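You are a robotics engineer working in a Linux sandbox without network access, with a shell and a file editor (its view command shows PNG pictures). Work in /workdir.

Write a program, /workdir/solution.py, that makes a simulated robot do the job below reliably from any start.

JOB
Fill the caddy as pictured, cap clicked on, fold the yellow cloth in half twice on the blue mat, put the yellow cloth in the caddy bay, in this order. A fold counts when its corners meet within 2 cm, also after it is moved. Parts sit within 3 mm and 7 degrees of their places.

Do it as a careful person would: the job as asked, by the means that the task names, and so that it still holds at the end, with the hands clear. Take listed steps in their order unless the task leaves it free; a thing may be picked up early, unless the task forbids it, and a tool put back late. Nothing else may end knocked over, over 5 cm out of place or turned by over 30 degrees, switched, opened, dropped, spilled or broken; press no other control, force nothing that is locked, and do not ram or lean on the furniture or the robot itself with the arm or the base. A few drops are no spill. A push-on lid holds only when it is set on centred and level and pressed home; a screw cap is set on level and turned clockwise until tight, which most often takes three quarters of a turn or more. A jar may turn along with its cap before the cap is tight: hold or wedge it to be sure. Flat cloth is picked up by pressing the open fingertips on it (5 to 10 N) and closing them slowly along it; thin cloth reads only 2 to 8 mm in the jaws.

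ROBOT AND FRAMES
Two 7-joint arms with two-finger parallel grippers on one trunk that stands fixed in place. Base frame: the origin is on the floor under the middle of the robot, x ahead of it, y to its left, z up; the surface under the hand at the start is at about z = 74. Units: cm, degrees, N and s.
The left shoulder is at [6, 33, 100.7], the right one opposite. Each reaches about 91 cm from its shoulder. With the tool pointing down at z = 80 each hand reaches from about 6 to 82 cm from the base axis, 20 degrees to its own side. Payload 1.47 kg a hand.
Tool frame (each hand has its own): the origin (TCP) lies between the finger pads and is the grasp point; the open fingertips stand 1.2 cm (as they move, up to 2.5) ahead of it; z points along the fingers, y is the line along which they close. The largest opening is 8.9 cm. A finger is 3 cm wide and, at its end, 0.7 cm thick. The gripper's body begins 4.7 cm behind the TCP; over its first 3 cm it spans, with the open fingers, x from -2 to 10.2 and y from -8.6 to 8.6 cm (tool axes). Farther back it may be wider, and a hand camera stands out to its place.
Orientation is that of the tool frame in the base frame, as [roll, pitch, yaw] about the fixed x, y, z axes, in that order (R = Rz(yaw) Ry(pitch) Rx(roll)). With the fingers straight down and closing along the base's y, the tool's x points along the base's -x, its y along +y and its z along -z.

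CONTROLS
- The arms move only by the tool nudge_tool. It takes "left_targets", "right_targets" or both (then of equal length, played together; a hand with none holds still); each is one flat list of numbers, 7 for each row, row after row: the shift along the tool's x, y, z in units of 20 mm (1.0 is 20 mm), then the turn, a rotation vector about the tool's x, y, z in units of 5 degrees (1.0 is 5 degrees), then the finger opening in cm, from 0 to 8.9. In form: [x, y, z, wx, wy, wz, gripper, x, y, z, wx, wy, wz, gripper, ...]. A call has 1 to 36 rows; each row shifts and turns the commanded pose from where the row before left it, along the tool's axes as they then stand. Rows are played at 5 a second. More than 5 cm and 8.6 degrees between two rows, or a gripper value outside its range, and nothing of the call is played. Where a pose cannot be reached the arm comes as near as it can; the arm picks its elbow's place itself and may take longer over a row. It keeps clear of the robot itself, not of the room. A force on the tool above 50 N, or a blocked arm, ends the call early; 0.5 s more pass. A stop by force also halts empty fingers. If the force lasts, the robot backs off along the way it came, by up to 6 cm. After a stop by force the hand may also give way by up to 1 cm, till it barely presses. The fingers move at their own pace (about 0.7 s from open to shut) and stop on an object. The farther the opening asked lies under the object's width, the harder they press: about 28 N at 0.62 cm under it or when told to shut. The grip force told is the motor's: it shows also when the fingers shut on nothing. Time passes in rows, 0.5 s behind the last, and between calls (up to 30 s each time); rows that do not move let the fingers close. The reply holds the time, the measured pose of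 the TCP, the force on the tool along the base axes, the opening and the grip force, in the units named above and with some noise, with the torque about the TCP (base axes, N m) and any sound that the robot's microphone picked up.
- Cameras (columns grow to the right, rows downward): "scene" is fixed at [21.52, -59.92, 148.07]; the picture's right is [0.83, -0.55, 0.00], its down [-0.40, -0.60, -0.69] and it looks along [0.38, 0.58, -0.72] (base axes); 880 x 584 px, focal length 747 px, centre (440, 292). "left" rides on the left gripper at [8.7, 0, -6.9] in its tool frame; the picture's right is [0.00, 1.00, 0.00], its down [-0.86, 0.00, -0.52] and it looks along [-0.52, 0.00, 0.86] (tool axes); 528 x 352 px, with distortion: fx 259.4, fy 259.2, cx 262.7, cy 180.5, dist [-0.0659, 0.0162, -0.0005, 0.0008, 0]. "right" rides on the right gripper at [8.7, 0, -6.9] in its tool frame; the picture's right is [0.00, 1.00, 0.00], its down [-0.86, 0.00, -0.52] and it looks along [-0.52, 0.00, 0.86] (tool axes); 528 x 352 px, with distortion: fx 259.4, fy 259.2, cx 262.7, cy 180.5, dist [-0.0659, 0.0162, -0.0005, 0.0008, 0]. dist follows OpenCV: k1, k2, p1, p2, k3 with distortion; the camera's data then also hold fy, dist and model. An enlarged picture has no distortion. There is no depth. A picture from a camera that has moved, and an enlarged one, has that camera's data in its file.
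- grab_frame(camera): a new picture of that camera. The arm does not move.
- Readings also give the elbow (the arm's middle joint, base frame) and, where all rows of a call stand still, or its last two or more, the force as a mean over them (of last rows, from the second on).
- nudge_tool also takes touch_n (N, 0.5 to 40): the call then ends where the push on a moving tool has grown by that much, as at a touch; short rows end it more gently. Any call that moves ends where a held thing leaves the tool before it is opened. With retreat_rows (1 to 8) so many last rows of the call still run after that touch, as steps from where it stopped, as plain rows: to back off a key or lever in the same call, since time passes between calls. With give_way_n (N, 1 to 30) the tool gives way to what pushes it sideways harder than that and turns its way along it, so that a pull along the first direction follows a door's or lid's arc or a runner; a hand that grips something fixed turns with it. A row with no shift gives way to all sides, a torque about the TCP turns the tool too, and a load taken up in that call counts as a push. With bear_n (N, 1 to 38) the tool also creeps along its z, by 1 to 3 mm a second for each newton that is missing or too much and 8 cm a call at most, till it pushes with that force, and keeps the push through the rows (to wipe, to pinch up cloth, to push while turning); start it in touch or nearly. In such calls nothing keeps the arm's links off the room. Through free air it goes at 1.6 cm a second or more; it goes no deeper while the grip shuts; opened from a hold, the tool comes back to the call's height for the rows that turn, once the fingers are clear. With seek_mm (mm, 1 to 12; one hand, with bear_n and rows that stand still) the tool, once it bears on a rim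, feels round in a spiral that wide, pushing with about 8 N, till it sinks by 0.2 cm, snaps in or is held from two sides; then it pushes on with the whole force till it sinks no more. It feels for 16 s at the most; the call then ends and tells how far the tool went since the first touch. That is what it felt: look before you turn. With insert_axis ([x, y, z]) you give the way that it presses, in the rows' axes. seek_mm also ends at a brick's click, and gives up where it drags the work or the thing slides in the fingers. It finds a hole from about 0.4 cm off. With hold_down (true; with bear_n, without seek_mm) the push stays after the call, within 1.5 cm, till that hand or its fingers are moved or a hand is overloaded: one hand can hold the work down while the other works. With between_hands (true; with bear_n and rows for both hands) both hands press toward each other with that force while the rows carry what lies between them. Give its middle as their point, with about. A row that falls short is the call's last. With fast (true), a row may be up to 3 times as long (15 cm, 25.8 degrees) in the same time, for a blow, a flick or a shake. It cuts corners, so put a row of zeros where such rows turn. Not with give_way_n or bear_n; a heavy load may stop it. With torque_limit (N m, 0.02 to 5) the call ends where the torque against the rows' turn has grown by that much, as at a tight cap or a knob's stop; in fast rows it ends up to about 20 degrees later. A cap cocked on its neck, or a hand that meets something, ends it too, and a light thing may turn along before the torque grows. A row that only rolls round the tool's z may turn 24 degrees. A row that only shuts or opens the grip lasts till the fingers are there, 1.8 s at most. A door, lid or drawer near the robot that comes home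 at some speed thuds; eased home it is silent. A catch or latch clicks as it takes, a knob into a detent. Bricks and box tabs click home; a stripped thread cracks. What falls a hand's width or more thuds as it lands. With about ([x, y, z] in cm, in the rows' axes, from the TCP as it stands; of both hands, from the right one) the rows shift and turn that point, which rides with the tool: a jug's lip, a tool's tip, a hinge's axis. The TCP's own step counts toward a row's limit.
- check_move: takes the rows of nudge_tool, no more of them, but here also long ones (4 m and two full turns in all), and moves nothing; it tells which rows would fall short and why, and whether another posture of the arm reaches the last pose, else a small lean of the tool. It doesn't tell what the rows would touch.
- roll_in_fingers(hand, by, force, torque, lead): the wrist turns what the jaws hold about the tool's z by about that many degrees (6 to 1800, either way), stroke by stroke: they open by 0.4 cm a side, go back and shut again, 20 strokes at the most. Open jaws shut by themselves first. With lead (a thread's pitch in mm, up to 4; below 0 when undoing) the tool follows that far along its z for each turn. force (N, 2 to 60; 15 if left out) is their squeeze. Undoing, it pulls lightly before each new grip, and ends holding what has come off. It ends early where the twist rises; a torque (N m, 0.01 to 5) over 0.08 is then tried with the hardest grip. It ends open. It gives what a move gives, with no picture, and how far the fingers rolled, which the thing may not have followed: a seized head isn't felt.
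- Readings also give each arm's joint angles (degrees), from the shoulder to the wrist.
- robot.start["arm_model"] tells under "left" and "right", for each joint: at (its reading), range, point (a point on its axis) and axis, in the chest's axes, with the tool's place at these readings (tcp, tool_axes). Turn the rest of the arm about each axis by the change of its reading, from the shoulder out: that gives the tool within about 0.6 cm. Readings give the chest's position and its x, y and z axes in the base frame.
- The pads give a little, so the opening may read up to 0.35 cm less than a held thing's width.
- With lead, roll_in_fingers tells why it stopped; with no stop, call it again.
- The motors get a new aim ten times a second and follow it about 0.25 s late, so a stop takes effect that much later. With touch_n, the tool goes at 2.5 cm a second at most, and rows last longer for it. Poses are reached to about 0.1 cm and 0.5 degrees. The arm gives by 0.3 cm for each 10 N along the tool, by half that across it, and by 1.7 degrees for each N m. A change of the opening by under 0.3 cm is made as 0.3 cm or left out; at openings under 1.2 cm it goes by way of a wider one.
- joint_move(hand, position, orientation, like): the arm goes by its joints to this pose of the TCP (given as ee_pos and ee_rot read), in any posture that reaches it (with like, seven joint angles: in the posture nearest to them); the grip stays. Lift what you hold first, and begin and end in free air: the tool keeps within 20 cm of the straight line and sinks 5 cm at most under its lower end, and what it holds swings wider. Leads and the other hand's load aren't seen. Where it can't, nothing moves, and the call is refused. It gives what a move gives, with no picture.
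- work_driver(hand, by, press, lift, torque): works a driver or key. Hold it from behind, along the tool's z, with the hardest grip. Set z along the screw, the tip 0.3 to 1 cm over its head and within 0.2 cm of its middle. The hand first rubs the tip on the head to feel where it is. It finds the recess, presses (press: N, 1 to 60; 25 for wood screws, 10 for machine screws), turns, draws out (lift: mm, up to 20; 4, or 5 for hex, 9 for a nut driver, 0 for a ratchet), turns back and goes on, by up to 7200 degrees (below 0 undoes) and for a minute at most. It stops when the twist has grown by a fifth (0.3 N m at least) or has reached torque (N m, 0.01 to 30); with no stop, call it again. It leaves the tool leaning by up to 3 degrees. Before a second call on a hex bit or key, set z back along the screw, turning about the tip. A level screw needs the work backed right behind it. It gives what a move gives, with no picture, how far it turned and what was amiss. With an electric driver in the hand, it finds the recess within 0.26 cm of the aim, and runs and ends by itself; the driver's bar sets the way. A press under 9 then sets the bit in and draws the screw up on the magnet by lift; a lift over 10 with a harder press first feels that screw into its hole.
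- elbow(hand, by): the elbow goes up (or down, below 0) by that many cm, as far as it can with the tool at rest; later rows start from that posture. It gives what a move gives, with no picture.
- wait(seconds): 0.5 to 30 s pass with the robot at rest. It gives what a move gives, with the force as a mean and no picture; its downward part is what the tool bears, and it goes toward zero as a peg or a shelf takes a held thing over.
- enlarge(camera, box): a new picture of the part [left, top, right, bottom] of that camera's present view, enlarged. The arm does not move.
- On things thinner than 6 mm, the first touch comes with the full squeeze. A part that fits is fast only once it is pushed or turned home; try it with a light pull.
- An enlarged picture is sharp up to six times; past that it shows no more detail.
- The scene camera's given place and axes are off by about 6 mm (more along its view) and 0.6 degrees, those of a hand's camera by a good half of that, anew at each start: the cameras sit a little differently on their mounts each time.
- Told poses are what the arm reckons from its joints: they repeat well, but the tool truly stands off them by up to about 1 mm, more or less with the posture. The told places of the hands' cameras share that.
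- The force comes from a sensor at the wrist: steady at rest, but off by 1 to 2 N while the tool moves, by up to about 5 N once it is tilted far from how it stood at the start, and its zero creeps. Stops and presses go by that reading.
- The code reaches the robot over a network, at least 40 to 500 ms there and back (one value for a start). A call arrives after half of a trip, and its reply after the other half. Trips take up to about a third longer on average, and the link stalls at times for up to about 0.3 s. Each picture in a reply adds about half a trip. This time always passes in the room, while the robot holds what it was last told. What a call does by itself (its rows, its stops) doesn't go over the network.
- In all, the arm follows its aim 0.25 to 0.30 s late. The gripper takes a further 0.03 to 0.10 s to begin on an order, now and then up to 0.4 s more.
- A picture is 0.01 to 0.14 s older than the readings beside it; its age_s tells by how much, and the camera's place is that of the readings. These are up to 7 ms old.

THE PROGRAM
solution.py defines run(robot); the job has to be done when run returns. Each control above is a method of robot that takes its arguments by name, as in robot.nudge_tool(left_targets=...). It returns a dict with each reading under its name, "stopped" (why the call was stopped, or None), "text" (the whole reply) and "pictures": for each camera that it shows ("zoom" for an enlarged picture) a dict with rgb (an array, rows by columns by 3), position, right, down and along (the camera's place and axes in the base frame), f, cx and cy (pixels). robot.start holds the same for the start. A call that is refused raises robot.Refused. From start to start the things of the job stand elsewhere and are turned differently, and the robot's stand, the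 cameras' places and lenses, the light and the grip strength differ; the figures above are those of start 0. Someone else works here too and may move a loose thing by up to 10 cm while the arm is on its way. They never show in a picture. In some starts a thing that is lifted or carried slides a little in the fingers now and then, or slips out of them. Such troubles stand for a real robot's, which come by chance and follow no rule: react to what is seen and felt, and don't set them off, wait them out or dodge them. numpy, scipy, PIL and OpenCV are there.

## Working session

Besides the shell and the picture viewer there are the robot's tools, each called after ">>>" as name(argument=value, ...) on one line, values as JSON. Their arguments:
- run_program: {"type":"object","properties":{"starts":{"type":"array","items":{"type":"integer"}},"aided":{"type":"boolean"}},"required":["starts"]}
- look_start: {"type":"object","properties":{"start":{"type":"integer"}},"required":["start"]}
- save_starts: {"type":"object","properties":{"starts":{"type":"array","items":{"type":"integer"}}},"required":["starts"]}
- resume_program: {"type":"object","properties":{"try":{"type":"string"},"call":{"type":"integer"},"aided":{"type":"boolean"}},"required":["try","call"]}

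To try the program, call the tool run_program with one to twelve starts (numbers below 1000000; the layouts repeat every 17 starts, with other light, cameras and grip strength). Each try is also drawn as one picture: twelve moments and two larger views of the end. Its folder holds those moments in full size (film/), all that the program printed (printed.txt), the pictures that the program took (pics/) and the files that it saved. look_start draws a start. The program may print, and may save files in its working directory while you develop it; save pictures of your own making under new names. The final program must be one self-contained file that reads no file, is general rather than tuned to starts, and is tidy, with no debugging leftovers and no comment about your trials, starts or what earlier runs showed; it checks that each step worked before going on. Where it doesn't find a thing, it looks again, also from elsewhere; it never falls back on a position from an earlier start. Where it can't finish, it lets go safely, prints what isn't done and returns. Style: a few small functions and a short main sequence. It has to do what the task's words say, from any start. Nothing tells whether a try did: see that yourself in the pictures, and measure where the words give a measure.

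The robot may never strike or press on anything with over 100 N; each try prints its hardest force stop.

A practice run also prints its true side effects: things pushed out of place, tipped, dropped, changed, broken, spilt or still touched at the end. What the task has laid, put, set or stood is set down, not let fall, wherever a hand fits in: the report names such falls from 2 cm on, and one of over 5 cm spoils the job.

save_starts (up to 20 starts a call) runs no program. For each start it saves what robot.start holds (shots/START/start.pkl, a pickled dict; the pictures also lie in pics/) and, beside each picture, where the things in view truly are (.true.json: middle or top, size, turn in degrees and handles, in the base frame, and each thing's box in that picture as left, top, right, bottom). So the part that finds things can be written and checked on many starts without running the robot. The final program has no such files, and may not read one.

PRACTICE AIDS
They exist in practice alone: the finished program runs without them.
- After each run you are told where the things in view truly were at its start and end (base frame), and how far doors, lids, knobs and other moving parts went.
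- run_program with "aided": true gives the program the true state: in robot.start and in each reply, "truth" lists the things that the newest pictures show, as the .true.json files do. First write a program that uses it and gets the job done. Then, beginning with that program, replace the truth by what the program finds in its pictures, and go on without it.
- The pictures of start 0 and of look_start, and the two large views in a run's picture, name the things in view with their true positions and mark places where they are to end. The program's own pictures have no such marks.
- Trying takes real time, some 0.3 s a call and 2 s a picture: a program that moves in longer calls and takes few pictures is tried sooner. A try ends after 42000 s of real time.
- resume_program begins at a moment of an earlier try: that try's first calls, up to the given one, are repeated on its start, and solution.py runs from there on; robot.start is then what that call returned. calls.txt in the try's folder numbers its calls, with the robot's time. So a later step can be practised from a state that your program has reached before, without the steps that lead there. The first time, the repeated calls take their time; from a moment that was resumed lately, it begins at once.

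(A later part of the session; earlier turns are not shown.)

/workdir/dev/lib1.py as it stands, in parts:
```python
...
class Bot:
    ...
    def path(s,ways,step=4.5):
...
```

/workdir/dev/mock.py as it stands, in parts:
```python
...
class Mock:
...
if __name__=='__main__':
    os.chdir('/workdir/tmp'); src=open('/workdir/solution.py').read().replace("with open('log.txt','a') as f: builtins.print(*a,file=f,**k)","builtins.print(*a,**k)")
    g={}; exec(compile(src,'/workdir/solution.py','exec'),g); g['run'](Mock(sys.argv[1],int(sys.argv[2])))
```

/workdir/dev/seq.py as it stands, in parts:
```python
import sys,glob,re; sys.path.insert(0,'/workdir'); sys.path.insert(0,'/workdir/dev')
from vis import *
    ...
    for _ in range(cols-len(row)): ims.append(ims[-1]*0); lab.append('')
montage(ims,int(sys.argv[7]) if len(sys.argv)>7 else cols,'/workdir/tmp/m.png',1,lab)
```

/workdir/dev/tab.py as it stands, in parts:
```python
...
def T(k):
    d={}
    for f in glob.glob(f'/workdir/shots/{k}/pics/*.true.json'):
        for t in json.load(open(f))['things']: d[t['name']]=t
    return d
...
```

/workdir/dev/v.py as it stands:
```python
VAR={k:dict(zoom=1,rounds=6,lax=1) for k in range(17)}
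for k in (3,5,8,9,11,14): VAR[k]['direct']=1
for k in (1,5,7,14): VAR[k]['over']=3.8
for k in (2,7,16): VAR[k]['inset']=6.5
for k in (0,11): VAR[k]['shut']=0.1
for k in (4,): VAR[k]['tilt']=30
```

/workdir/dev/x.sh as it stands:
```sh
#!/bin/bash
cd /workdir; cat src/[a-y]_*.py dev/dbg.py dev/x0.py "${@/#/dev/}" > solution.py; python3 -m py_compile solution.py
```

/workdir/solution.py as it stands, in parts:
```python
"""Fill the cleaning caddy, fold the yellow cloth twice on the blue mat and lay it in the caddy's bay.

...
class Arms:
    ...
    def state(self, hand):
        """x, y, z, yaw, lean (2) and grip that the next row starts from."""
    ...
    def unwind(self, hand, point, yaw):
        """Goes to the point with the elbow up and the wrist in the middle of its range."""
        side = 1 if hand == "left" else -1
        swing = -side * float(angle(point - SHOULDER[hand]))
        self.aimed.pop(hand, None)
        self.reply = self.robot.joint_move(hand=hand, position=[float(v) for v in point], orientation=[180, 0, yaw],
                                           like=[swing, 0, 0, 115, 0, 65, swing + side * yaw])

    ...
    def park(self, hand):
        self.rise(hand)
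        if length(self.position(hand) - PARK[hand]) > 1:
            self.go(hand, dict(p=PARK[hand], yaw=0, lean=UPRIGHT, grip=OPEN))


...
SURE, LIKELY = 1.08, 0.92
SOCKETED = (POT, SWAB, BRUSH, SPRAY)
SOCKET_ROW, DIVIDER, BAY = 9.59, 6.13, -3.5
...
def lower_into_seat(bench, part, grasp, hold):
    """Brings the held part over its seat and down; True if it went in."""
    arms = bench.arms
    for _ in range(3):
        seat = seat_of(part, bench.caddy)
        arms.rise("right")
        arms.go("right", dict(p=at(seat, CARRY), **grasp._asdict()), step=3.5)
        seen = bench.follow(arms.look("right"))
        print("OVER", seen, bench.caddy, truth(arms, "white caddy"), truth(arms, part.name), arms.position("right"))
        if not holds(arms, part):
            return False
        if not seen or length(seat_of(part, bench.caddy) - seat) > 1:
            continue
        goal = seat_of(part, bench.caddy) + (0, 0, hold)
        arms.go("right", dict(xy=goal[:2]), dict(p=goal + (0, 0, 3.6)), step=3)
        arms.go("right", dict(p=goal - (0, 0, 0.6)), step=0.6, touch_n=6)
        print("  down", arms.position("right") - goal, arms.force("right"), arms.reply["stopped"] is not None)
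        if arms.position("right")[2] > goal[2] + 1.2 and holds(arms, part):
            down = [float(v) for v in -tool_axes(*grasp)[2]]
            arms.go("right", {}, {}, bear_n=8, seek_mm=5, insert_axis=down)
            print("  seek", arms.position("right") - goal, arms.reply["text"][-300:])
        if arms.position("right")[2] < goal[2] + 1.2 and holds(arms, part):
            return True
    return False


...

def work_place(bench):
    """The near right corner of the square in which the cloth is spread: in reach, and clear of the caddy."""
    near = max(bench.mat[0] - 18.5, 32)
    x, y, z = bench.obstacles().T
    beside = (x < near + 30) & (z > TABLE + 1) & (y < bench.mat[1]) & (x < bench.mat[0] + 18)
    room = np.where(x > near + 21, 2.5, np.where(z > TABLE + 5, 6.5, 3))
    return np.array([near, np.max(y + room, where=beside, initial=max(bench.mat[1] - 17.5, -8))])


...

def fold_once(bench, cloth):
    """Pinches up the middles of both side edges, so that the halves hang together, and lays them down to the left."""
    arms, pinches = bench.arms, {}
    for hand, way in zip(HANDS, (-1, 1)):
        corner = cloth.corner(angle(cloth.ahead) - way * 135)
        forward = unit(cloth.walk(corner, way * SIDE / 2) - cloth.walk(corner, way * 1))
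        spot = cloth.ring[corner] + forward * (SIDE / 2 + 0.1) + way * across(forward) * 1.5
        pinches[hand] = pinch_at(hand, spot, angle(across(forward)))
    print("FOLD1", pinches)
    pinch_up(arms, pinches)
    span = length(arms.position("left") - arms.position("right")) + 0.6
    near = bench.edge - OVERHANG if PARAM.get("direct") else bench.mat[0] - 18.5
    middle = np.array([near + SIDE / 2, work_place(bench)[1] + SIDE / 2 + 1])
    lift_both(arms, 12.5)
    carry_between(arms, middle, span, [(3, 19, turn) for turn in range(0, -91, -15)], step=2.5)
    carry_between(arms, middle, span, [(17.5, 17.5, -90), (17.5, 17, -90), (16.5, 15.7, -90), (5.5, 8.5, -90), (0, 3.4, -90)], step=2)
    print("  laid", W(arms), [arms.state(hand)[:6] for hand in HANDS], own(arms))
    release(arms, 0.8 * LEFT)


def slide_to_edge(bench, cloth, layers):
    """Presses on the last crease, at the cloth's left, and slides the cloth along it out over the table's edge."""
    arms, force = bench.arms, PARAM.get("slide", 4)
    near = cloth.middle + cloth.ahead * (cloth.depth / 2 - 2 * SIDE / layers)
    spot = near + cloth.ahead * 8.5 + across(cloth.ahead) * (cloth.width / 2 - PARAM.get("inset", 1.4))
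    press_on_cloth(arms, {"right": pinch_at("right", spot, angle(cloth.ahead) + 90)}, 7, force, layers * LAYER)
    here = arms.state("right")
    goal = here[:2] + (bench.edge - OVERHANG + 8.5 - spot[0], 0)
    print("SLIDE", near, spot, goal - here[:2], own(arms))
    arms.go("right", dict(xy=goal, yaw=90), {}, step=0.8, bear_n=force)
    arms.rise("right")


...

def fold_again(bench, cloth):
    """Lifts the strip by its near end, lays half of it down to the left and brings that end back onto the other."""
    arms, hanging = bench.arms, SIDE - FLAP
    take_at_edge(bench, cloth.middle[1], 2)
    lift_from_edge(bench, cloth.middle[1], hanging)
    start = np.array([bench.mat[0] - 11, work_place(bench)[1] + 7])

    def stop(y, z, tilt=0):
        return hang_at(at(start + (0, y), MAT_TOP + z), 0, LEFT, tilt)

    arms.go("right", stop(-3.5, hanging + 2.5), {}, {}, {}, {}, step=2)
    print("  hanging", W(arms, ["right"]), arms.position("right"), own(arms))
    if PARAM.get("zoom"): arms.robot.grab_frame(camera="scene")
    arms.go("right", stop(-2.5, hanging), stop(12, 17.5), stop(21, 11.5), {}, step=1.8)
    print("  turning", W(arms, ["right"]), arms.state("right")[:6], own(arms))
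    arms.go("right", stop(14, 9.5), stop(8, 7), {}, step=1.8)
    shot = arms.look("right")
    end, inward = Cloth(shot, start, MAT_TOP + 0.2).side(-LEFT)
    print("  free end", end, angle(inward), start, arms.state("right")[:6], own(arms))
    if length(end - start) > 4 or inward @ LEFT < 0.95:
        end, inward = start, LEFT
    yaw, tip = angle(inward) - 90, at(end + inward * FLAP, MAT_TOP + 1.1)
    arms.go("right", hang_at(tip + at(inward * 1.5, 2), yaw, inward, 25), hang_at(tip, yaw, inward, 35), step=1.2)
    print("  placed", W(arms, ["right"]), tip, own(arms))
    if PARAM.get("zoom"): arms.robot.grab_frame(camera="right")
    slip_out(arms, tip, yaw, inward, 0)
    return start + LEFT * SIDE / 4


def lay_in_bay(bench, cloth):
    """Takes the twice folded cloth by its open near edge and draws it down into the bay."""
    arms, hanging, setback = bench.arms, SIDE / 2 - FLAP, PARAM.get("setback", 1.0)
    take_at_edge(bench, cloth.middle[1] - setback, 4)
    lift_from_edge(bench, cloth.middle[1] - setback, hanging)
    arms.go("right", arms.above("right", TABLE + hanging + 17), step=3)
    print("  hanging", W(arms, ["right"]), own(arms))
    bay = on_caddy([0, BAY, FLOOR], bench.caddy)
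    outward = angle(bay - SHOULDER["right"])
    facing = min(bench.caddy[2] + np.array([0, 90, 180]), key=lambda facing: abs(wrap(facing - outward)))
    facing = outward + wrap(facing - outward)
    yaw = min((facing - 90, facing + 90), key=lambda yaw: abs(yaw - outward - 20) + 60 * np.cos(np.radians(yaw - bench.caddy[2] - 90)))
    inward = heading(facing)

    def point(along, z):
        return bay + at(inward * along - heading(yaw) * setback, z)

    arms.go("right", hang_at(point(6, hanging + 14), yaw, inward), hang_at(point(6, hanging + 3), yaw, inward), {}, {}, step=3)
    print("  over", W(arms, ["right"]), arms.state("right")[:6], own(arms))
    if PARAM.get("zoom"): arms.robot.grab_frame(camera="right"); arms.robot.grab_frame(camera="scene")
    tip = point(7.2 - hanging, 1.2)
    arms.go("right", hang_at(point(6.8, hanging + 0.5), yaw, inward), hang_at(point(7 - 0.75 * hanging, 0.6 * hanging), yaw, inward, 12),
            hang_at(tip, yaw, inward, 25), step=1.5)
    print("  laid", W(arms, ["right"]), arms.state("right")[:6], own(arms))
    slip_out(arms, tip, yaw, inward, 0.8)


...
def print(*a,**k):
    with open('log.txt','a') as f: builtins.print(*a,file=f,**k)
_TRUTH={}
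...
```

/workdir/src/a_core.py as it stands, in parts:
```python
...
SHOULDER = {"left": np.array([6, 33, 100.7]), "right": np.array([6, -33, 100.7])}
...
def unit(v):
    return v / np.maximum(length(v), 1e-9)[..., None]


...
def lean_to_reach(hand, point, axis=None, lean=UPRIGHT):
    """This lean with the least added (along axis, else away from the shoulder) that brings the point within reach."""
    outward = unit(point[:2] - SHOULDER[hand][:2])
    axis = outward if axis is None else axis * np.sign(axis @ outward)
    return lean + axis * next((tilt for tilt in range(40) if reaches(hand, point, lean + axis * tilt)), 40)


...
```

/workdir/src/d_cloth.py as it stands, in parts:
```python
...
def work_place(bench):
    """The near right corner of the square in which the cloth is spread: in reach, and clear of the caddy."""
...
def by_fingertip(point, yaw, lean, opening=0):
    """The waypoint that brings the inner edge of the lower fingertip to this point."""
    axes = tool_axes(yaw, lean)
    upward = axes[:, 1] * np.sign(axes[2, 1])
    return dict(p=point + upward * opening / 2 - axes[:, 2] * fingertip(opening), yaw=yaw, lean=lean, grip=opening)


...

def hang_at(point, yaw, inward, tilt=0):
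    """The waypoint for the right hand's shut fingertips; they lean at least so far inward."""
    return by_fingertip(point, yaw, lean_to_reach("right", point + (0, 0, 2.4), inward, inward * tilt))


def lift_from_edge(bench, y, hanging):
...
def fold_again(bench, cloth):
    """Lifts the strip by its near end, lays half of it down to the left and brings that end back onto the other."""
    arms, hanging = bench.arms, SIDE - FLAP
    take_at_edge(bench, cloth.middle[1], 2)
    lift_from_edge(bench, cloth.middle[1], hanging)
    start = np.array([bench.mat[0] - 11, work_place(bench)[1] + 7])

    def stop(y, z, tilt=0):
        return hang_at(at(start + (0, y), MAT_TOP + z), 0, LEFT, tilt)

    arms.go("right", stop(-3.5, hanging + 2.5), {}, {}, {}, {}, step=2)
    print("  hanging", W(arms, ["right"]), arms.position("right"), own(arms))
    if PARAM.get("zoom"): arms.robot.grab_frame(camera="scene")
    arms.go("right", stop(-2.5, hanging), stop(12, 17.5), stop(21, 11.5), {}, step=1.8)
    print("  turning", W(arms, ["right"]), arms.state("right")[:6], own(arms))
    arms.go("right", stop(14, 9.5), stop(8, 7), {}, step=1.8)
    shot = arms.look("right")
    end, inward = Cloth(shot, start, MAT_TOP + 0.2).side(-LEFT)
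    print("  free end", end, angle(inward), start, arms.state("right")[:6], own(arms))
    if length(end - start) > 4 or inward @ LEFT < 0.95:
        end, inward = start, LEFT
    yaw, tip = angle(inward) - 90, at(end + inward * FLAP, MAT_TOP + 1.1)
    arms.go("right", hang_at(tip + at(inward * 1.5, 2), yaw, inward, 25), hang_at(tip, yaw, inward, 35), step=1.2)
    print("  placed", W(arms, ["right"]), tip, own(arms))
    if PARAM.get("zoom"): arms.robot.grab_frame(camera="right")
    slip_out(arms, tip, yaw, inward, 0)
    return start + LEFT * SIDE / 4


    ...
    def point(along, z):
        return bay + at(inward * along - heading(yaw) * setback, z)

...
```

```bash
cd /workdir; cat > dev/dry.py <<'E'
import sys,os; sys.path.insert(0,'/workdir/dev'); from mock import *; from vis import truth as T
os.chdir('/workdir/tmp'); src=open('/workdir/solution.py').read().replace("with open('log.txt','a') as f: builtins.print(*a,file=f,**k)","pass")
g={}; exec(compile(src,'/workdir/solution.py','exec'),g)
import json
def T(k):
    o={}
    for f in glob.glob(f'/workdir/shots/{k}/pics/*.true.json'):
        for t in json.load(open(f))['things']: o[t['name']]=t
    return o
def rect(c,d,w):
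    o=g['Cloth'].__new__(g['Cloth']); P=np.array([(-d,-w),(d,-w),(d,w),(-d,w),(-d,-w)])/2+c
    o.ring=np.concatenate([np.linspace(a,b,int(np.linalg.norm(b-a)*10),endpoint=False) for a,b in zip(P,P[1:])]); o.middle=np.array(c,float); o.ahead=np.array([1.,0]); o.depth=d; o.width=w; return o
for k in range(17):
    t=T(k); m=Mock('034',0); arms=g['Arms'](m); b=g['Bench'].__new__(g['Bench']); b.arms=arms
    b.mat=np.array(t['blue mat']['top'][:2]); c=t['white caddy']; b.caddy=np.r_[c['centre'][:2],c['yaw'],0,0]; b.seated=list(g['SOCKETED']); b.loose={}; b.edge=b.mat[0]-20.5
    g['PARAM'].update(g['VAR'].get(k,{}))
    for h in g['HANDS']: arms.unwind(h,g['PARK'][h],0)
    w=g['work_place'](b); print('layout',k)
    g['fold_once'](b,rect(w+(14,14.75),28,29.5)); arms.park('left')
    g['slide_to_edge'](b,rect((b.mat[0]-3.7,w[1]+8.4),29.6,14.7),2)
    n=g['fold_again'](b,rect((b.edge+12,w[1]+8.4),29,14.7))
    g['slide_to_edge'](b,rect(n,14.7,15),4)
    g['lay_in_bay'](b,rect((b.edge+5,n[1]),14,15)); print('   t',round(m.t), arms.state('right')[3:6].round(), 'caddy',c['yaw']); g['PARAM'].clear()
E
python3 dev/dry.py 2>&1 | tail -70
```

```text
layout 0
   t 109 [-83.  25.   3.] caddy 7.0
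layout 1
   t 107 [85. 25. -2.] caddy 175.0
layout 2
   REACH right [ 74.  -22.3 102.8] 71.2
   REACH right [ 74.  -22.3 100.1] 70.4
   REACH right [ 74.  -22.3  97.3] 69.8
   REACH right [ 74.  -32.3  79.9] 69.8
   REACH right [ 74.  -32.9  78.8] 70.7
   REACH right [ 74.  -33.6  77.7] 71.8
   REACH right [ 74.  -34.2  76.6] 73.1
   REACH right [ 74.  -34.1  76.9] 73.0
   REACH right [ 74.  -34.   77.2] 72.9
   REACH right [ 74.  -33.9  77.6] 72.8
   REACH right [ 74.  -33.7  77.9] 72.7
   REACH right [ 74.  -34.3  78. ] 72.9
   REACH right [ 74.  -34.8  78.2] 73.0
   REACH right [ 74.  -35.3  78.4] 73.2
   REACH right [ 74.  -35.9  78.5] 73.3
   REACH right [ 74.  -36.4  78.7] 73.5
   REACH right [ 74.  -36.4  81.5] 72.2
   REACH right [ 74.  -36.4  84.4] 71.1
   REACH right [ 74.  -36.4  87.3] 70.1
   t 108 [-0. 13. 64.] caddy 90.0
layout 3
   t 108 [92. 25.  1.] caddy -88.0
layout 4
   t 108 [  7.   3. -25.] caddy 97.0
layout 5
   t 108 [87. 25. -1.] caddy -93.0
layout 6
   t 108 [101.  25.   5.] caddy -169.0
layout 7
   t 108 [-0. -0. 25.] caddy 90.0
layout 8
   t 108 [98. 25.  3.] caddy -172.0
layout 9
   t 107 [86. 25. -2.] caddy 176.0
layout 10
   t 108 [90. 25. -0.] caddy -90.0
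layout 11
   t 109 [90. 25.  0.] caddy -90.0
layout 12
   t 110 [-104.   24.   -6.] caddy -14.0
layout 13
   t 108 [95. 25.  2.] caddy -175.0
layout 14
   t 108 [90. 25.  0.] caddy -90.0
layout 15
   t 109 [-77.  24.   6.] caddy 13.0
layout 16
   REACH right [49.2 36.8 88.5] 70.1
   REACH right [49.2 38.3 87.5] 70.8
   REACH right [49.2 38.3 87.5] 70.8
   REACH right [49.2 36.6 87. ] 69.9
   t 111 [-91.  25.  -0.] caddy -1.0
```

```bash
cd /workdir; python3 - <<'E'
s=open('src/d_cloth.py').read()
s=s.replace('''def hang_at(point, yaw, inward, tilt=0):
    """The waypoint for the right hand's shut fingertips; they lean at least so far inward."""
    return by_fingertip(point, yaw, lean_to_reach("right", point + (0, 0, 2.4), inward, inward * tilt))
''','''def hang_at(point, yaw, inward, tilt=0):
    """The waypoint for the right hand's shut fingertips; they lean at least so far inward."""
    axis = inward if inward @ unit(point[:2] - SHOULDER["right"][:2]) > 0.5 else None
    return by_fingertip(point, yaw, lean_to_reach("right", point + (0, 0, 2.4), axis, inward * tilt))
''')
s=s.replace("work_place(bench)[1] + 7])","work_place(bench)[1] + 6])").replace("stop(-3.5, hanging + 2.5)","stop(-4.5, hanging + 2.5)").replace("stop(-2.5, hanging), stop(12, 17.5), stop(21, 11.5)","stop(-3.5, hanging), stop(11, 17.5), stop(19.5, 12.5)")
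s=s.replace("yaw, inward, 25), hang_at(tip, yaw, inward, 35)","yaw, inward, 18), hang_at(tip, yaw, inward, 25)")
open('src/d_cloth.py','w').write(s)
E
dev/x.sh v.py m3.py; python3 dev/dry.py 2>&1 | grep -B3 -A1 "REACH\|WRIST\|Error" | tail -30; python3 dev/mock.py 034 3 2>&1 | tail -5 | cut -c1-200
```

```text
FOLD1 {'left': Pinch(spot=array([46.93, 23.31]), yaw=91.66273573796624, lean=array([0., 0.])), 'right': Pinch(spot=array([47.11, -2.61]), yaw=91.66899622890558, lean=array([0., 0.]))}
  pinched l w0.90 f0 Fz0 r w0.90 f0 Fz0 [array([91.66,  0.  ,  0.  ]), array([91.67,  0.  ,  0.  ])] 
  freed l w0.90 f0 Fz0 r w0.90 f0 Fz0
  laid l w0.90 f0 Fz0 r w0.90 f0 Fz0 [array([48.78, 11.88, 77.4 ,  0.  ,  0.  , -0.  ]), array([22.27, 11.88, 77.4 ,  0.  ,  0.  , -0.  ])] 
  SEE [40.92 10.94] area 433 w 30.10 d 14.74 full 0.976 turn 0.1  66.2 20:03
```

>>> run_program(starts=[0,1,2,3,4,5,7,8,9,11,14,16], aided=true)

```text
start 0: the program ran to its end; ended at 269 s after 121 calls; force stops 0; side effects: none; picture: runs/036_start0/film.png
truly, at the start (base frame, cm): white caddy middle [55.7, -9.9, 75.4], turned 7.0 degrees; screen spray middle [49.9, -32.0, 79.3], turned -61.0 degrees; dust brush middle [41.4, -20.9, 78.4], turned -99.0 degrees; swab tube middle [66.6, -30.2, 78.0], turned 61.0 degrees; cleaning putty pot middle [38.6, -13.2, 76.1], turned -60.0 degrees; spray cap middle [43.7, -30.2, 75.4], turned -171.0 degrees; yellow cloth middle [59.8, 38.2, 75.8], its own corners [[63.3, 43.2, 74.1], [55.2, 40.1, 74.1], [53.0, 28.9, 74.2], [70.9, 39.2, 74.1]], 27% lying open; blue mat top [55.2, 13.5, 74.1], turned -90.0 degrees; caddy bay top [56.1, -13.3, 74.5], turned 7.0 degrees; white charging lead middle [47.6, -41.5, 74.2]; wide white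 plug middle [59.0, -38.8, 74.4], turned -90.0 degrees
truly, at the end (base frame, cm): white caddy middle [55.7, -9.9, 75.4], turned 7.0 degrees; screen spray middle [49.9, -32.0, 79.3], turned -61.0 degrees; dust brush middle [41.4, -20.9, 78.4], turned -99.0 degrees; swab tube middle [66.6, -30.2, 78.0], turned 61.0 degrees; cleaning putty pot middle [38.6, -13.2, 76.1], turned -60.0 degrees; spray cap middle [43.7, -30.2, 75.4], turned -171.0 degrees; yellow cloth middle [53.8, -13.9, 75.3], its own corners [[49.2, -5.4, 74.6], [52.0, -12.4, 75.0], [46.0, -8.4, 74.6], [47.4, -7.5, 75.5]], 26% lying open; blue mat top [55.2, 13.5, 74.1], turned -90.0 degrees; caddy bay top [56.1, -13.4, 74.5], turned 7.0 degrees; marker pen middle [19.0, 63.6, 86.9], turned 5.0 degrees; wide white plug middle [59.0, -38.8, 74.4], turned -90.0 degrees; white charging lead middle [47.6, -41.5, 74.2]; blue cased phone middle [73.2, -40.1, 78.9], turned -90.0 degrees; slim white plug middle [59.0, -44.2, 74.4], turned -90.0 degrees; caddy leaflet middle [85.3, 2.3, 87.3], turned -90.0 degrees; desk fan middle [17.1, 84.1, 105.9], turned -10.0 degrees

start 1: the program ran to its end; ended at 199 s after 96 calls; force stops 0; side effects: none; picture: runs/036_start1/film.png
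truly, at the start (base frame, cm): white caddy middle [51.6, -12.5, 75.4], turned 175.0 degrees; screen spray middle [48.1, -31.0, 79.3], turned -137.0 degrees; dust brush middle [34.2, -30.2, 78.4], turned -90.0 degrees; swab tube middle [36.2, -22.2, 78.0], turned -93.0 degrees; cleaning putty pot middle [36.6, -15.0, 76.1], turned -91.0 degrees; spray cap middle [58.1, -30.9, 75.4], turned 18.0 degrees; yellow cloth middle [50.4, 28.5, 75.8], its own corners [[53.9, 35.2, 74.5], [46.8, 30.5, 74.1], [43.9, 16.6, 74.2], [61.3, 29.4, 74.2]], 27% lying open; blue mat top [50.2, 8.5, 74.1], turned -90.0 degrees; caddy bay top [51.8, -9.0, 74.6], turned 175.0 degrees; wide white plug middle [54.0, -43.8, 74.4], turned -90.0 degrees; white charging lead middle [42.6, -46.5, 74.2]; caddy leaflet middle [79.6, 6.6, 87.3], turned -88.0 degrees; blue cased phone middle [68.2, -45.1, 78.9], turned -90.0 degrees; slim white plug middle [54.0, -49.2, 74.4], turned -90.0 degrees
truly, at the end (base frame, cm): white caddy middle [51.6, -12.5, 75.4], turned 175.0 degrees; dust brush middle [34.2, -30.2, 78.4], turned -90.0 degrees; swab tube middle [36.2, -22.2, 78.0], turned -93.0 degrees; cleaning putty pot middle [36.6, -15.0, 76.1], turned -91.0 degrees; yellow cloth middle [40.8, 12.0, 75.6], its own corners [[35.0, 8.6, 74.2], [32.9, 12.6, 74.2], [45.3, 21.1, 74.2], [41.4, 6.7, 74.2]], 25% lying open; blue mat top [50.2, 8.5, 74.1], turned -90.0 degrees; caddy bay top [51.8, -9.0, 74.6], turned 175.0 degrees; desk fan middle [12.1, 79.1, 105.9], turned -10.0 degrees

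start 2: the program ran to its end; ended at 279 s after 119 calls; force stops 0; side effects: none; picture: runs/036_start2/film.png
truly, at the start (base frame, cm): white caddy middle [71.5, -26.7, 75.3], turned 90.0 degrees; screen spray middle [50.6, -35.0, 79.3], turned 127.0 degrees; dust brush middle [51.7, -14.4, 78.4], turned -119.0 degrees; swab tube middle [51.9, -19.1, 78.0], turned 110.0 degrees; cleaning putty pot middle [46.2, -15.1, 76.1], turned -90.0 degrees; spray cap middle [52.1, -25.4, 75.4], turned -150.0 degrees; yellow cloth middle [62.4, 31.7, 75.7], its own corners [[65.4, 38.8, 74.5], [58.8, 32.9, 74.1], [58.2, 20.0, 74.2], [72.8, 32.6, 74.1]], 25% lying open; blue mat top [60.2, 8.5, 74.1], turned -90.0 degrees; caddy bay top [75.0, -26.7, 74.4], turned 90.0 degrees; wide white plug middle [64.0, -43.8, 74.4], turned -90.0 degrees; white charging lead middle [52.6, -46.5, 74.2]; slim white plug middle [64.0, -49.2, 74.4], turned -90.0 degrees; blue cased phone middle [78.2, -45.1, 78.9], turned -90.0 degrees; wide black plug middle [64.0, -54.8, 74.4], turned -90.0 degrees; black charging lead middle [52.6, -57.5, 74.2]; red cased phone middle [78.2, -55.5, 78.9], turned -90.0 degrees
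truly, at the end (base frame, cm): white caddy middle [71.5, -26.8, 75.3], turned 90.0 degrees; screen spray middle [50.6, -35.0, 79.3], turned 127.0 degrees; dust brush middle [51.7, -14.4, 78.4], turned -119.0 degrees; swab tube middle [51.9, -19.1, 78.0], turned 110.0 degrees; cleaning putty pot middle [46.2, -15.1, 76.1], turned -90.0 degrees; spray cap middle [52.1, -25.4, 75.4], turned -150.0 degrees; yellow cloth middle [74.5, -26.8, 75.7], its own corners [[67.5, -34.0, 74.6], [74.6, -27.7, 74.7], [71.0, -36.2, 74.5], [71.3, -32.6, 76.2]], 21% lying open; blue mat top [60.2, 8.5, 74.1], turned -90.0 degrees; caddy bay top [75.0, -26.8, 74.4], turned 90.0 degrees; marker pen middle [24.0, 58.6, 86.9], turned 5.0 degrees; blue cased phone middle [78.2, -45.1, 78.9], turned -90.0 degrees; wide white plug middle [64.0, -43.8, 74.4], turned -90.0 degrees; slim white plug middle [64.0, -49.2, 74.4], turned -90.0 degrees; desk fan speed dial middle [20.8, 72.2, 90.7], turned to 0.0 degrees (shut 0.0, open 120.0); desk fan vanes middle [21.3, 75.0, 112.5], turned to 0.0 degrees (shut 0.0, open 180.0); red cased phone middle [78.2, -55.5, 78.9], turned -90.0 degrees
truly, parts that move: desk fan speed dial turns from 0 (shut) to 120 (open) degrees: 0 at the start, 0 to 0 on the way, 0 at the end; desk fan vanes turns from 0 (shut) to 180 (open) degrees: 0 at the start, 0 to 0 on the way, 0 at the end

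start 3: the program ran to its end; ended at 209 s after 92 calls; force stops 0; side effects: none; picture: runs/036_start3/film.png
truly, at the start (base frame, cm): white caddy middle [47.9, -19.4, 75.3], turned -88.0 degrees; screen spray middle [35.5, -35.0, 79.3], turned -30.0 degrees; dust brush middle [31.2, -22.0, 78.4], turned -90.0 degrees; swab tube middle [29.4, -14.8, 78.0], turned -55.0 degrees; cleaning putty pot middle [28.9, -27.8, 76.1], turned -117.0 degrees; spray cap middle [43.3, -35.9, 75.4], turned 68.0 degrees; yellow cloth middle [48.3, 37.9, 75.4], its own corners [[53.7, 42.8, 74.1], [44.8, 40.5, 74.1], [37.4, 30.2, 74.2], [58.9, 34.9, 74.1]], 29% lying open; blue mat top [45.2, 13.5, 74.1], turned -90.0 degrees; caddy bay top [44.4, -19.5, 74.4], turned -88.0 degrees; wide white plug middle [49.0, -38.8, 74.4], turned -90.0 degrees; white charging lead middle [37.6, -41.5, 74.2]; blue cased phone middle [63.2, -40.1, 78.9], turned -90.0 degrees; slim white plug middle [49.0, -44.2, 74.4], turned -90.0 degrees; caddy leaflet middle [74.9, 12.5, 87.3], turned -91.0 degrees; wide black plug middle [49.0, -49.8, 74.4], turned -90.0 degrees; black charging lead middle [37.6, -52.5, 74.2]
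truly, at the end (base frame, cm): white caddy middle [47.9, -19.4, 75.3], turned -88.0 degrees; dust brush middle [31.2, -22.0, 78.4], turned -90.0 degrees; swab tube middle [29.4, -14.8, 78.0], turned -55.0 degrees; cleaning putty pot middle [28.9, -27.8, 76.1], turned -117.0 degrees; yellow cloth middle [36.4, 6.0, 74.2], its own corners [[51.2, -1.3, 74.6], [22.4, -0.2, 73.1], [23.5, -0.4, 71.2], [50.8, -1.0, 74.2]], 50% lying open; blue mat top [45.2, 13.5, 74.1], turned -90.0 degrees; caddy bay top [44.4, -19.5, 74.4], turned -88.0 degrees

start 4: the program ran to its end; ended at 227 s after 94 calls; force stops 0; side effects: none; picture: runs/036_start4/film.png
truly, at the start (base frame, cm): white caddy middle [64.4, -28.7, 75.3], turned 97.0 degrees; screen spray middle [45.0, -40.2, 79.3], turned -88.0 degrees; dust brush middle [42.9, -20.1, 78.4], turned -89.0 degrees; swab tube middle [44.6, -28.2, 78.0], turned 89.0 degrees; cleaning putty pot middle [62.3, -13.5, 76.2], turned 93.0 degrees; spray cap middle [45.1, -33.6, 75.4], turned -102.0 degrees; yellow cloth middle [60.0, 38.2, 75.6], its own corners [[63.1, 44.7, 74.1], [56.6, 39.7, 74.1], [56.0, 26.6, 74.2], [71.2, 41.2, 74.1]], 27% lying open; blue mat top [60.2, 8.5, 74.1], turned -90.0 degrees; caddy bay top [67.9, -28.3, 74.4], turned 97.0 degrees; white charging lead middle [52.6, -46.5, 74.2]
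truly, at the end (base frame, cm): white caddy middle [64.4, -28.7, 75.3], turned 97.0 degrees; screen spray middle [45.0, -40.2, 79.3], turned -88.0 degrees; dust brush middle [42.9, -20.1, 78.4], turned -89.0 degrees; swab tube middle [44.6, -28.2, 78.0], turned 89.0 degrees; cleaning putty pot middle [62.3, -13.5, 76.2], turned 93.0 degrees; spray cap middle [45.1, -33.6, 75.4], turned -102.0 degrees; yellow cloth middle [53.8, 2.2, 74.4], its own corners [[68.9, -4.4, 74.3], [39.7, -5.2, 74.3], [39.4, -5.0, 74.0], [68.7, -3.8, 74.2]], 50% lying open; blue mat top [60.2, 8.5, 74.1], turned -90.0 degrees; caddy bay top [67.9, -28.3, 74.4], turned 97.0 degrees; marker pen middle [24.0, 58.6, 86.9], turned 5.0 degrees; desk fan speed dial middle [20.8, 72.2, 90.7], turned to 0.0 degrees (shut 0.0, open 120.0); desk fan vanes middle [21.3, 75.0, 112.5], turned to 0.0 degrees (shut 0.0, open 180.0); desk fan middle [22.1, 79.1, 105.9], turned -10.0 degrees; ink pad middle [5.0, 63.6, 86.8], turned 0.0 degrees
truly, parts that move: desk fan speed dial turns from 0 (shut) to 120 (open) degrees: 0 at the start, 0 to 0 on the way, 0 at the end; desk fan vanes turns from 0 (shut) to 180 (open) degrees: 0 at the start, 0 to 0 on the way, 0 at the end

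start 5: the program ran to its end; ended at 225 s after 102 calls; force stops 0; side effects: none; picture: runs/036_start5/film.png
truly, at the start (base frame, cm): white caddy middle [64.8, -13.2, 75.3], turned -93.0 degrees; screen spray middle [43.5, -29.3, 79.3], turned 145.0 degrees; dust brush middle [46.2, -22.3, 78.4], turned -58.0 degrees; swab tube middle [50.5, -27.7, 78.0], turned -115.0 degrees; cleaning putty pot middle [44.9, -10.1, 76.1], turned -86.0 degrees; spray cap middle [44.2, -16.3, 75.4], turned 38.0 degrees; yellow cloth middle [63.6, 51.4, 75.7], its own corners [[68.3, 56.6, 74.4], [60.3, 53.8, 74.1], [55.4, 42.1, 74.6], [74.6, 50.2, 74.1]], 27% lying open; blue mat top [60.2, 18.5, 74.1], turned -90.0 degrees; caddy bay top [61.3, -13.0, 74.4], turned -93.0 degrees; white charging lead middle [52.6, -36.5, 74.2]
truly, at the end (base frame, cm): white caddy middle [64.8, -13.2, 75.3], turned -93.0 degrees; screen spray middle [43.5, -29.3, 79.3], turned 145.0 degrees; dust brush middle [46.2, -22.3, 78.4], turned -58.0 degrees; swab tube middle [50.5, -27.7, 78.0], turned -115.0 degrees; cleaning putty pot middle [44.9, -10.1, 76.1], turned -86.0 degrees; spray cap middle [44.2, -16.3, 75.4], turned 38.0 degrees; yellow cloth middle [50.7, 10.9, 74.1], its own corners [[66.4, 4.2, 74.3], [38.2, 3.5, 71.6], [38.1, 5.9, 69.9], [64.4, 3.6, 74.4]], 49% lying open; blue mat top [60.2, 18.5, 74.1], turned -90.0 degrees; caddy bay top [61.3, -13.0, 74.4], turned -93.0 degrees; marker pen middle [24.0, 68.6, 86.9], turned 5.0 degrees

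start 7: the program ran to its end; ended at 211 s after 94 calls; force stops 0; side effects: none; picture: runs/036_start7/film.png
truly, at the start (base frame, cm): white caddy middle [57.5, -23.6, 75.3], turned 90.0 degrees; screen spray middle [67.4, -9.0, 79.3], turned 37.0 degrees; dust brush middle [39.4, -22.4, 78.4], turned -72.0 degrees; swab tube middle [38.8, -27.5, 78.0], turned -95.0 degrees; cleaning putty pot middle [38.6, -12.6, 76.1], turned -159.0 degrees; spray cap middle [40.1, -34.3, 75.4], turned -26.0 degrees; yellow cloth middle [59.1, 39.0, 75.7], its own corners [[60.0, 46.1, 74.2], [54.9, 39.1, 74.1], [58.1, 26.1, 74.2], [68.3, 43.5, 74.1]], 26% lying open; blue mat top [55.2, 13.5, 74.1], turned -90.0 degrees; caddy bay top [61.0, -23.6, 74.4], turned 90.0 degrees; white charging lead middle [47.6, -41.5, 74.2]; wide white plug middle [59.0, -38.8, 74.4], turned -90.0 degrees; slim white plug middle [59.0, -44.2, 74.4], turned -90.0 degrees
truly, at the end (base frame, cm): white caddy middle [57.5, -23.6, 75.3], turned 90.0 degrees; screen spray middle [67.4, -9.0, 79.3], turned 37.0 degrees; dust brush middle [39.4, -22.4, 78.4], turned -72.0 degrees; swab tube middle [38.8, -27.5, 78.0], turned -95.0 degrees; cleaning putty pot middle [38.6, -12.6, 76.1], turned -159.0 degrees; spray cap middle [40.1, -34.3, 75.4], turned -26.0 degrees; yellow cloth middle [45.9, 3.9, 75.2], its own corners [[38.9, -1.7, 74.2], [38.7, 0.1, 74.4], [49.6, 13.7, 78.0], [46.7, 0.9, 74.2]], 27% lying open; blue mat top [55.2, 13.5, 74.1], turned -90.0 degrees; caddy bay top [61.0, -23.6, 74.4], turned 90.0 degrees; desk fan middle [17.1, 84.1, 105.9], turned -10.0 degrees

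start 8: the program ran to its end; ended at 256 s after 113 calls; force stops 0; side effects: none; picture: runs/036_start8/film.png
truly, at the start (base frame, cm): white caddy middle [74.5, -17.4, 75.4], turned -172.0 degrees; screen spray middle [60.0, -42.5, 79.3], turned 134.0 degrees; dust brush middle [56.6, -29.3, 78.4], turned -128.0 degrees; swab tube middle [53.4, -40.6, 78.0], turned -23.0 degrees; cleaning putty pot middle [58.9, -19.3, 76.1], turned -179.0 degrees; spray cap middle [83.0, -37.7, 75.4], turned 76.0 degrees; yellow cloth middle [74.4, 23.8, 75.7], its own corners [[79.6, 29.6, 74.7], [70.9, 26.5, 74.1], [64.3, 13.8, 74.2], [85.1, 21.1, 74.2]], 29% lying open; blue mat top [70.2, 3.5, 74.1], turned -90.0 degrees; caddy bay top [74.0, -13.9, 74.6], turned -172.0 degrees; white charging lead middle [62.6, -51.5, 74.2]; wide white plug middle [74.0, -48.8, 74.4], turned -90.0 degrees
truly, at the end (base frame, cm): white caddy middle [74.3, -17.4, 75.4], turned -172.0 degrees; screen spray middle [60.0, -42.5, 79.3], turned 134.0 degrees; dust brush middle [56.6, -29.3, 78.4], turned -128.0 degrees; swab tube middle [53.4, -40.6, 78.0], turned -23.0 degrees; cleaning putty pot middle [58.9, -19.3, 76.1], turned -179.0 degrees; spray cap middle [83.0, -37.7, 75.4], turned 76.0 degrees; yellow cloth middle [73.1, -14.5, 75.0], its own corners [[66.6, -22.2, 75.0], [66.9, -22.5, 75.7], [68.5, -22.5, 76.1], [66.2, -20.5, 74.6]], 27% lying open; blue mat top [70.2, 3.5, 74.1], turned -90.0 degrees; caddy bay top [73.8, -13.9, 74.6], turned -172.0 degrees; desk fan middle [32.1, 74.1, 105.9], turned -10.0 degrees; caddy leaflet middle [99.9, 1.4, 87.3], turned -90.0 degrees; wide white plug middle [74.0, -48.8, 74.4], turned -90.0 degrees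; blue cased phone middle [88.2, -50.1, 78.9], turned -90.0 degrees; white charging lead middle [62.6, -51.5, 74.2]

start 9: the program ran to its end; ended at 255 s after 106 calls; force stops 0; side effects: none; picture: runs/036_start9/film.png
truly, at the start (base frame, cm): white caddy middle [53.7, -9.4, 75.4], turned 176.0 degrees; screen spray middle [39.8, -29.0, 79.3], turned 63.0 degrees; dust brush middle [37.0, -15.8, 78.4], turned -107.0 degrees; swab tube middle [35.9, -22.1, 78.0], turned -57.0 degrees; cleaning putty pot middle [35.2, -10.5, 76.1], turned -87.0 degrees; spray cap middle [55.8, -30.6, 75.4], turned 45.0 degrees; yellow cloth middle [47.3, 41.6, 75.9], its own corners [[52.0, 47.0, 74.1], [44.3, 44.3, 74.1], [40.1, 30.7, 75.1], [58.0, 41.9, 74.1]], 25% lying open; blue mat top [50.2, 13.5, 74.1], turned -90.0 degrees; caddy bay top [53.9, -5.9, 74.6], turned 176.0 degrees; wide white plug middle [54.0, -38.8, 74.4], turned -90.0 degrees; white charging lead middle [42.6, -41.5, 74.2]; caddy leaflet middle [78.8, 11.8, 87.3], turned -90.0 degrees; blue cased phone middle [68.2, -40.1, 78.9], turned -90.0 degrees; slim white plug middle [54.0, -44.2, 74.4], turned -90.0 degrees
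truly, at the end (base frame, cm): white caddy middle [53.7, -9.4, 75.4], turned 176.0 degrees; screen spray middle [39.8, -29.0, 79.3], turned 63.0 degrees; dust brush middle [37.0, -15.8, 78.4], turned -107.0 degrees; swab tube middle [35.9, -22.1, 78.0], turned -57.0 degrees; cleaning putty pot middle [35.2, -10.5, 76.1], turned -87.0 degrees; spray cap middle [55.8, -30.6, 75.4], turned 45.0 degrees; yellow cloth middle [47.1, 20.1, 74.6], its own corners [[56.1, 33.0, 74.4], [56.6, 15.3, 77.1], [35.5, 14.7, 75.0], [32.5, 32.6, 74.2]], 67% lying open; blue mat top [50.2, 13.5, 74.1], turned -90.0 degrees; caddy bay top [53.9, -5.9, 74.6], turned 176.0 degrees; caddy leaflet middle [78.8, 11.8, 87.3], turned -90.0 degrees
truly, parts that move: desk fan speed dial turns from 0 (shut) to 120 (open) degrees: 0 at the start, 0 to 0 on the way, 0 at the end; desk fan vanes turns from 0 (shut) to 180 (open) degrees: 0 at the start, 0 to 0 on the way, 0 at the end

start 11: the program ran to its end; ended at 226 s after 88 calls; force stops 0; side effects: none; picture: runs/036_start11/film.png
truly, at the start (base frame, cm): white caddy middle [74.7, -28.3, 75.3], turned -90.0 degrees; screen spray middle [62.8, -43.4, 79.3], turned -25.0 degrees; dust brush middle [56.2, -32.0, 78.4], turned -90.0 degrees; swab tube middle [53.4, -27.6, 78.0], turned 25.0 degrees; cleaning putty pot middle [55.0, -21.2, 76.1], turned -150.0 degrees; spray cap middle [55.0, -37.2, 75.4], turned -67.0 degrees; yellow cloth middle [73.0, 25.7, 75.7], its own corners [[73.8, 33.2, 74.1], [68.7, 26.3, 74.1], [68.9, 14.8, 74.2], [82.0, 29.2, 74.1]], 26% lying open; blue mat top [70.2, 3.5, 74.1], turned -90.0 degrees; caddy bay top [71.2, -28.3, 74.4], turned -90.0 degrees; white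 charging lead middle [62.6, -51.5, 74.2]; wide white plug middle [74.0, -48.8, 74.4], turned -90.0 degrees; marker pen middle [34.0, 53.6, 86.9], turned 5.0 degrees; slim white plug middle [74.0, -54.2, 74.4], turned -90.0 degrees
truly, at the end (base frame, cm): white caddy middle [74.7, -28.3, 75.3], turned -90.0 degrees; screen spray middle [62.8, -43.4, 79.3], turned -25.0 degrees; dust brush middle [56.2, -32.0, 78.4], turned -90.0 degrees; swab tube middle [53.4, -27.6, 78.0], turned 25.0 degrees; cleaning putty pot middle [55.0, -21.2, 76.1], turned -150.0 degrees; spray cap middle [55.0, -37.2, 75.4], turned -67.0 degrees; yellow cloth middle [59.7, 3.1, 75.2], its own corners [[49.0, -7.1, 74.2], [52.9, -0.8, 74.4], [52.4, 13.5, 74.2], [59.5, 1.4, 74.2]], 37% lying open; blue mat top [70.2, 3.5, 74.1], turned -90.0 degrees; caddy bay top [71.2, -28.3, 74.4], turned -90.0 degrees; marker pen middle [34.0, 53.6, 86.9], turned 5.0 degrees; desk fan speed dial middle [30.8, 67.2, 90.7], turned to 0.0 degrees (shut 0.0, open 120.0); desk fan middle [32.1, 74.1, 105.9], turned -10.0 degrees; ink pad middle [15.0, 58.6, 86.8], turned 0.0 degrees
truly, parts that move: desk fan speed dial turns from 0 (shut) to 120 (open) degrees: 0 at the start, 0 to 0 on the way, 0 at the end

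start 14: the program ran to its end; ended at 273 s after 116 calls; force stops 0; side effects: none; picture: runs/036_start14/film.png
truly, at the start (base frame, cm): white caddy middle [74.7, -18.3, 75.3], turned -90.0 degrees; screen spray middle [72.1, -32.1, 79.3], turned -104.0 degrees; dust brush middle [54.4, -22.4, 78.4], turned -67.0 degrees; swab tube middle [55.6, -17.7, 78.0], turned -111.0 degrees; cleaning putty pot middle [55.2, -10.3, 76.1], turned -42.0 degrees; spray cap middle [57.3, -30.6, 75.4], turned -116.0 degrees; yellow cloth middle [66.6, 41.5, 75.8], its own corners [[69.8, 47.5, 74.5], [62.2, 43.2, 74.1], [60.1, 30.7, 76.1], [78.1, 41.8, 74.2]], 27% lying open; blue mat top [70.2, 13.5, 74.1], turned -90.0 degrees; caddy bay top [71.2, -18.3, 74.4], turned -90.0 degrees
truly, at the end (base frame, cm): white caddy middle [74.7, -18.3, 75.3], turned -90.0 degrees; screen spray middle [72.1, -32.1, 79.3], turned -104.0 degrees; dust brush middle [54.4, -22.4, 78.4], turned -67.0 degrees; swab tube middle [55.6, -17.7, 78.0], turned -111.0 degrees; cleaning putty pot middle [55.2, -10.3, 76.1], turned -42.0 degrees; spray cap middle [57.3, -30.6, 75.4], turned -116.0 degrees; yellow cloth middle [60.8, 5.8, 74.1], its own corners [[74.6, -1.1, 74.5], [47.4, 0.9, 70.6], [48.2, -1.6, 71.4], [76.0, -1.1, 74.2]], 49% lying open; blue mat top [70.2, 13.5, 74.1], turned -90.0 degrees; caddy bay top [71.2, -18.3, 74.4], turned -90.0 degrees; marker pen middle [34.0, 63.6, 86.9], turned 5.0 degrees; ink pad middle [15.0, 68.6, 86.8], turned 0.0 degrees; desk fan middle [32.1, 84.1, 105.9], turned -10.0 degrees

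start 16: the program ran to its end; ended at 264 s after 121 calls; force stops 0; side effects: none; picture: runs/036_start16/film.png
truly, at the start (base frame, cm): white caddy middle [67.2, -6.1, 75.4], turned -1.0 degrees; screen spray middle [49.5, -29.3, 79.3], turned -112.0 degrees; dust brush middle [43.5, -14.9, 78.4], turned -113.0 degrees; swab tube middle [49.6, -15.7, 78.0], turned 63.0 degrees; cleaning putty pot middle [47.7, -4.4, 76.1], turned -67.0 degrees; spray cap middle [64.8, -27.1, 75.4], turned 135.0 degrees; yellow cloth middle [61.5, 50.0, 75.7], its own corners [[63.6, 56.7, 74.1], [58.1, 50.5, 74.1], [56.8, 38.8, 74.3], [72.3, 53.2, 74.1]], 26% lying open; blue mat top [60.2, 18.5, 74.1], turned -90.0 degrees; caddy bay top [67.1, -9.6, 74.5], turned -1.0 degrees; white charging lead middle [52.6, -36.5, 74.2]; caddy leaflet middle [89.8, 16.5, 87.3], turned -90.0 degrees; wide white plug middle [64.0, -33.8, 74.4], turned -90.0 degrees; slim white plug middle [64.0, -39.2, 74.4], turned -90.0 degrees; black charging lead middle [52.6, -47.5, 74.2]
truly, at the end (base frame, cm): white caddy middle [66.9, -6.1, 75.4], turned -1.0 degrees; screen spray middle [49.5, -29.3, 79.3], turned -112.0 degrees; dust brush middle [43.5, -14.9, 78.4], turned -113.0 degrees; swab tube middle [49.6, -15.7, 78.0], turned 63.0 degrees; cleaning putty pot middle [47.7, -4.4, 76.1], turned -67.0 degrees; spray cap middle [64.8, -27.1, 75.4], turned 135.0 degrees; yellow cloth middle [64.3, -9.5, 75.2], its own corners [[59.6, -1.2, 74.6], [63.9, -7.9, 74.8], [57.6, -2.0, 75.9], [60.3, -3.2, 77.5]], 26% lying open; blue mat top [60.2, 18.5, 74.1], turned -90.0 degrees; caddy bay top [66.8, -9.6, 74.5], turned -1.0 degrees; marker pen middle [24.0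, 68.6, 86.9], turned 5.0 degrees; wide white plug middle [64.0, -33.8, 74.4], turned -90.0 degrees; blue cased phone middle [78.2, -35.1, 78.9], turned -90.0 degrees; white charging lead middle [52.6, -36.5, 74.2]; slim white plug middle [64.0, -39.2, 74.4], turned -90.0 degrees; caddy leaflet middle [89.8, 16.5, 87.3], turned -90.0 degrees; desk fan speed dial middle [20.9, 82.2, 90.7], turned to 0.0 degrees (shut 0.0, open 120.0)
truly, parts that move: desk fan speed dial turns from 0 (shut) to 120 (open) degrees: 0 at the start, 0 to 0 on the way, 0 at the end
```

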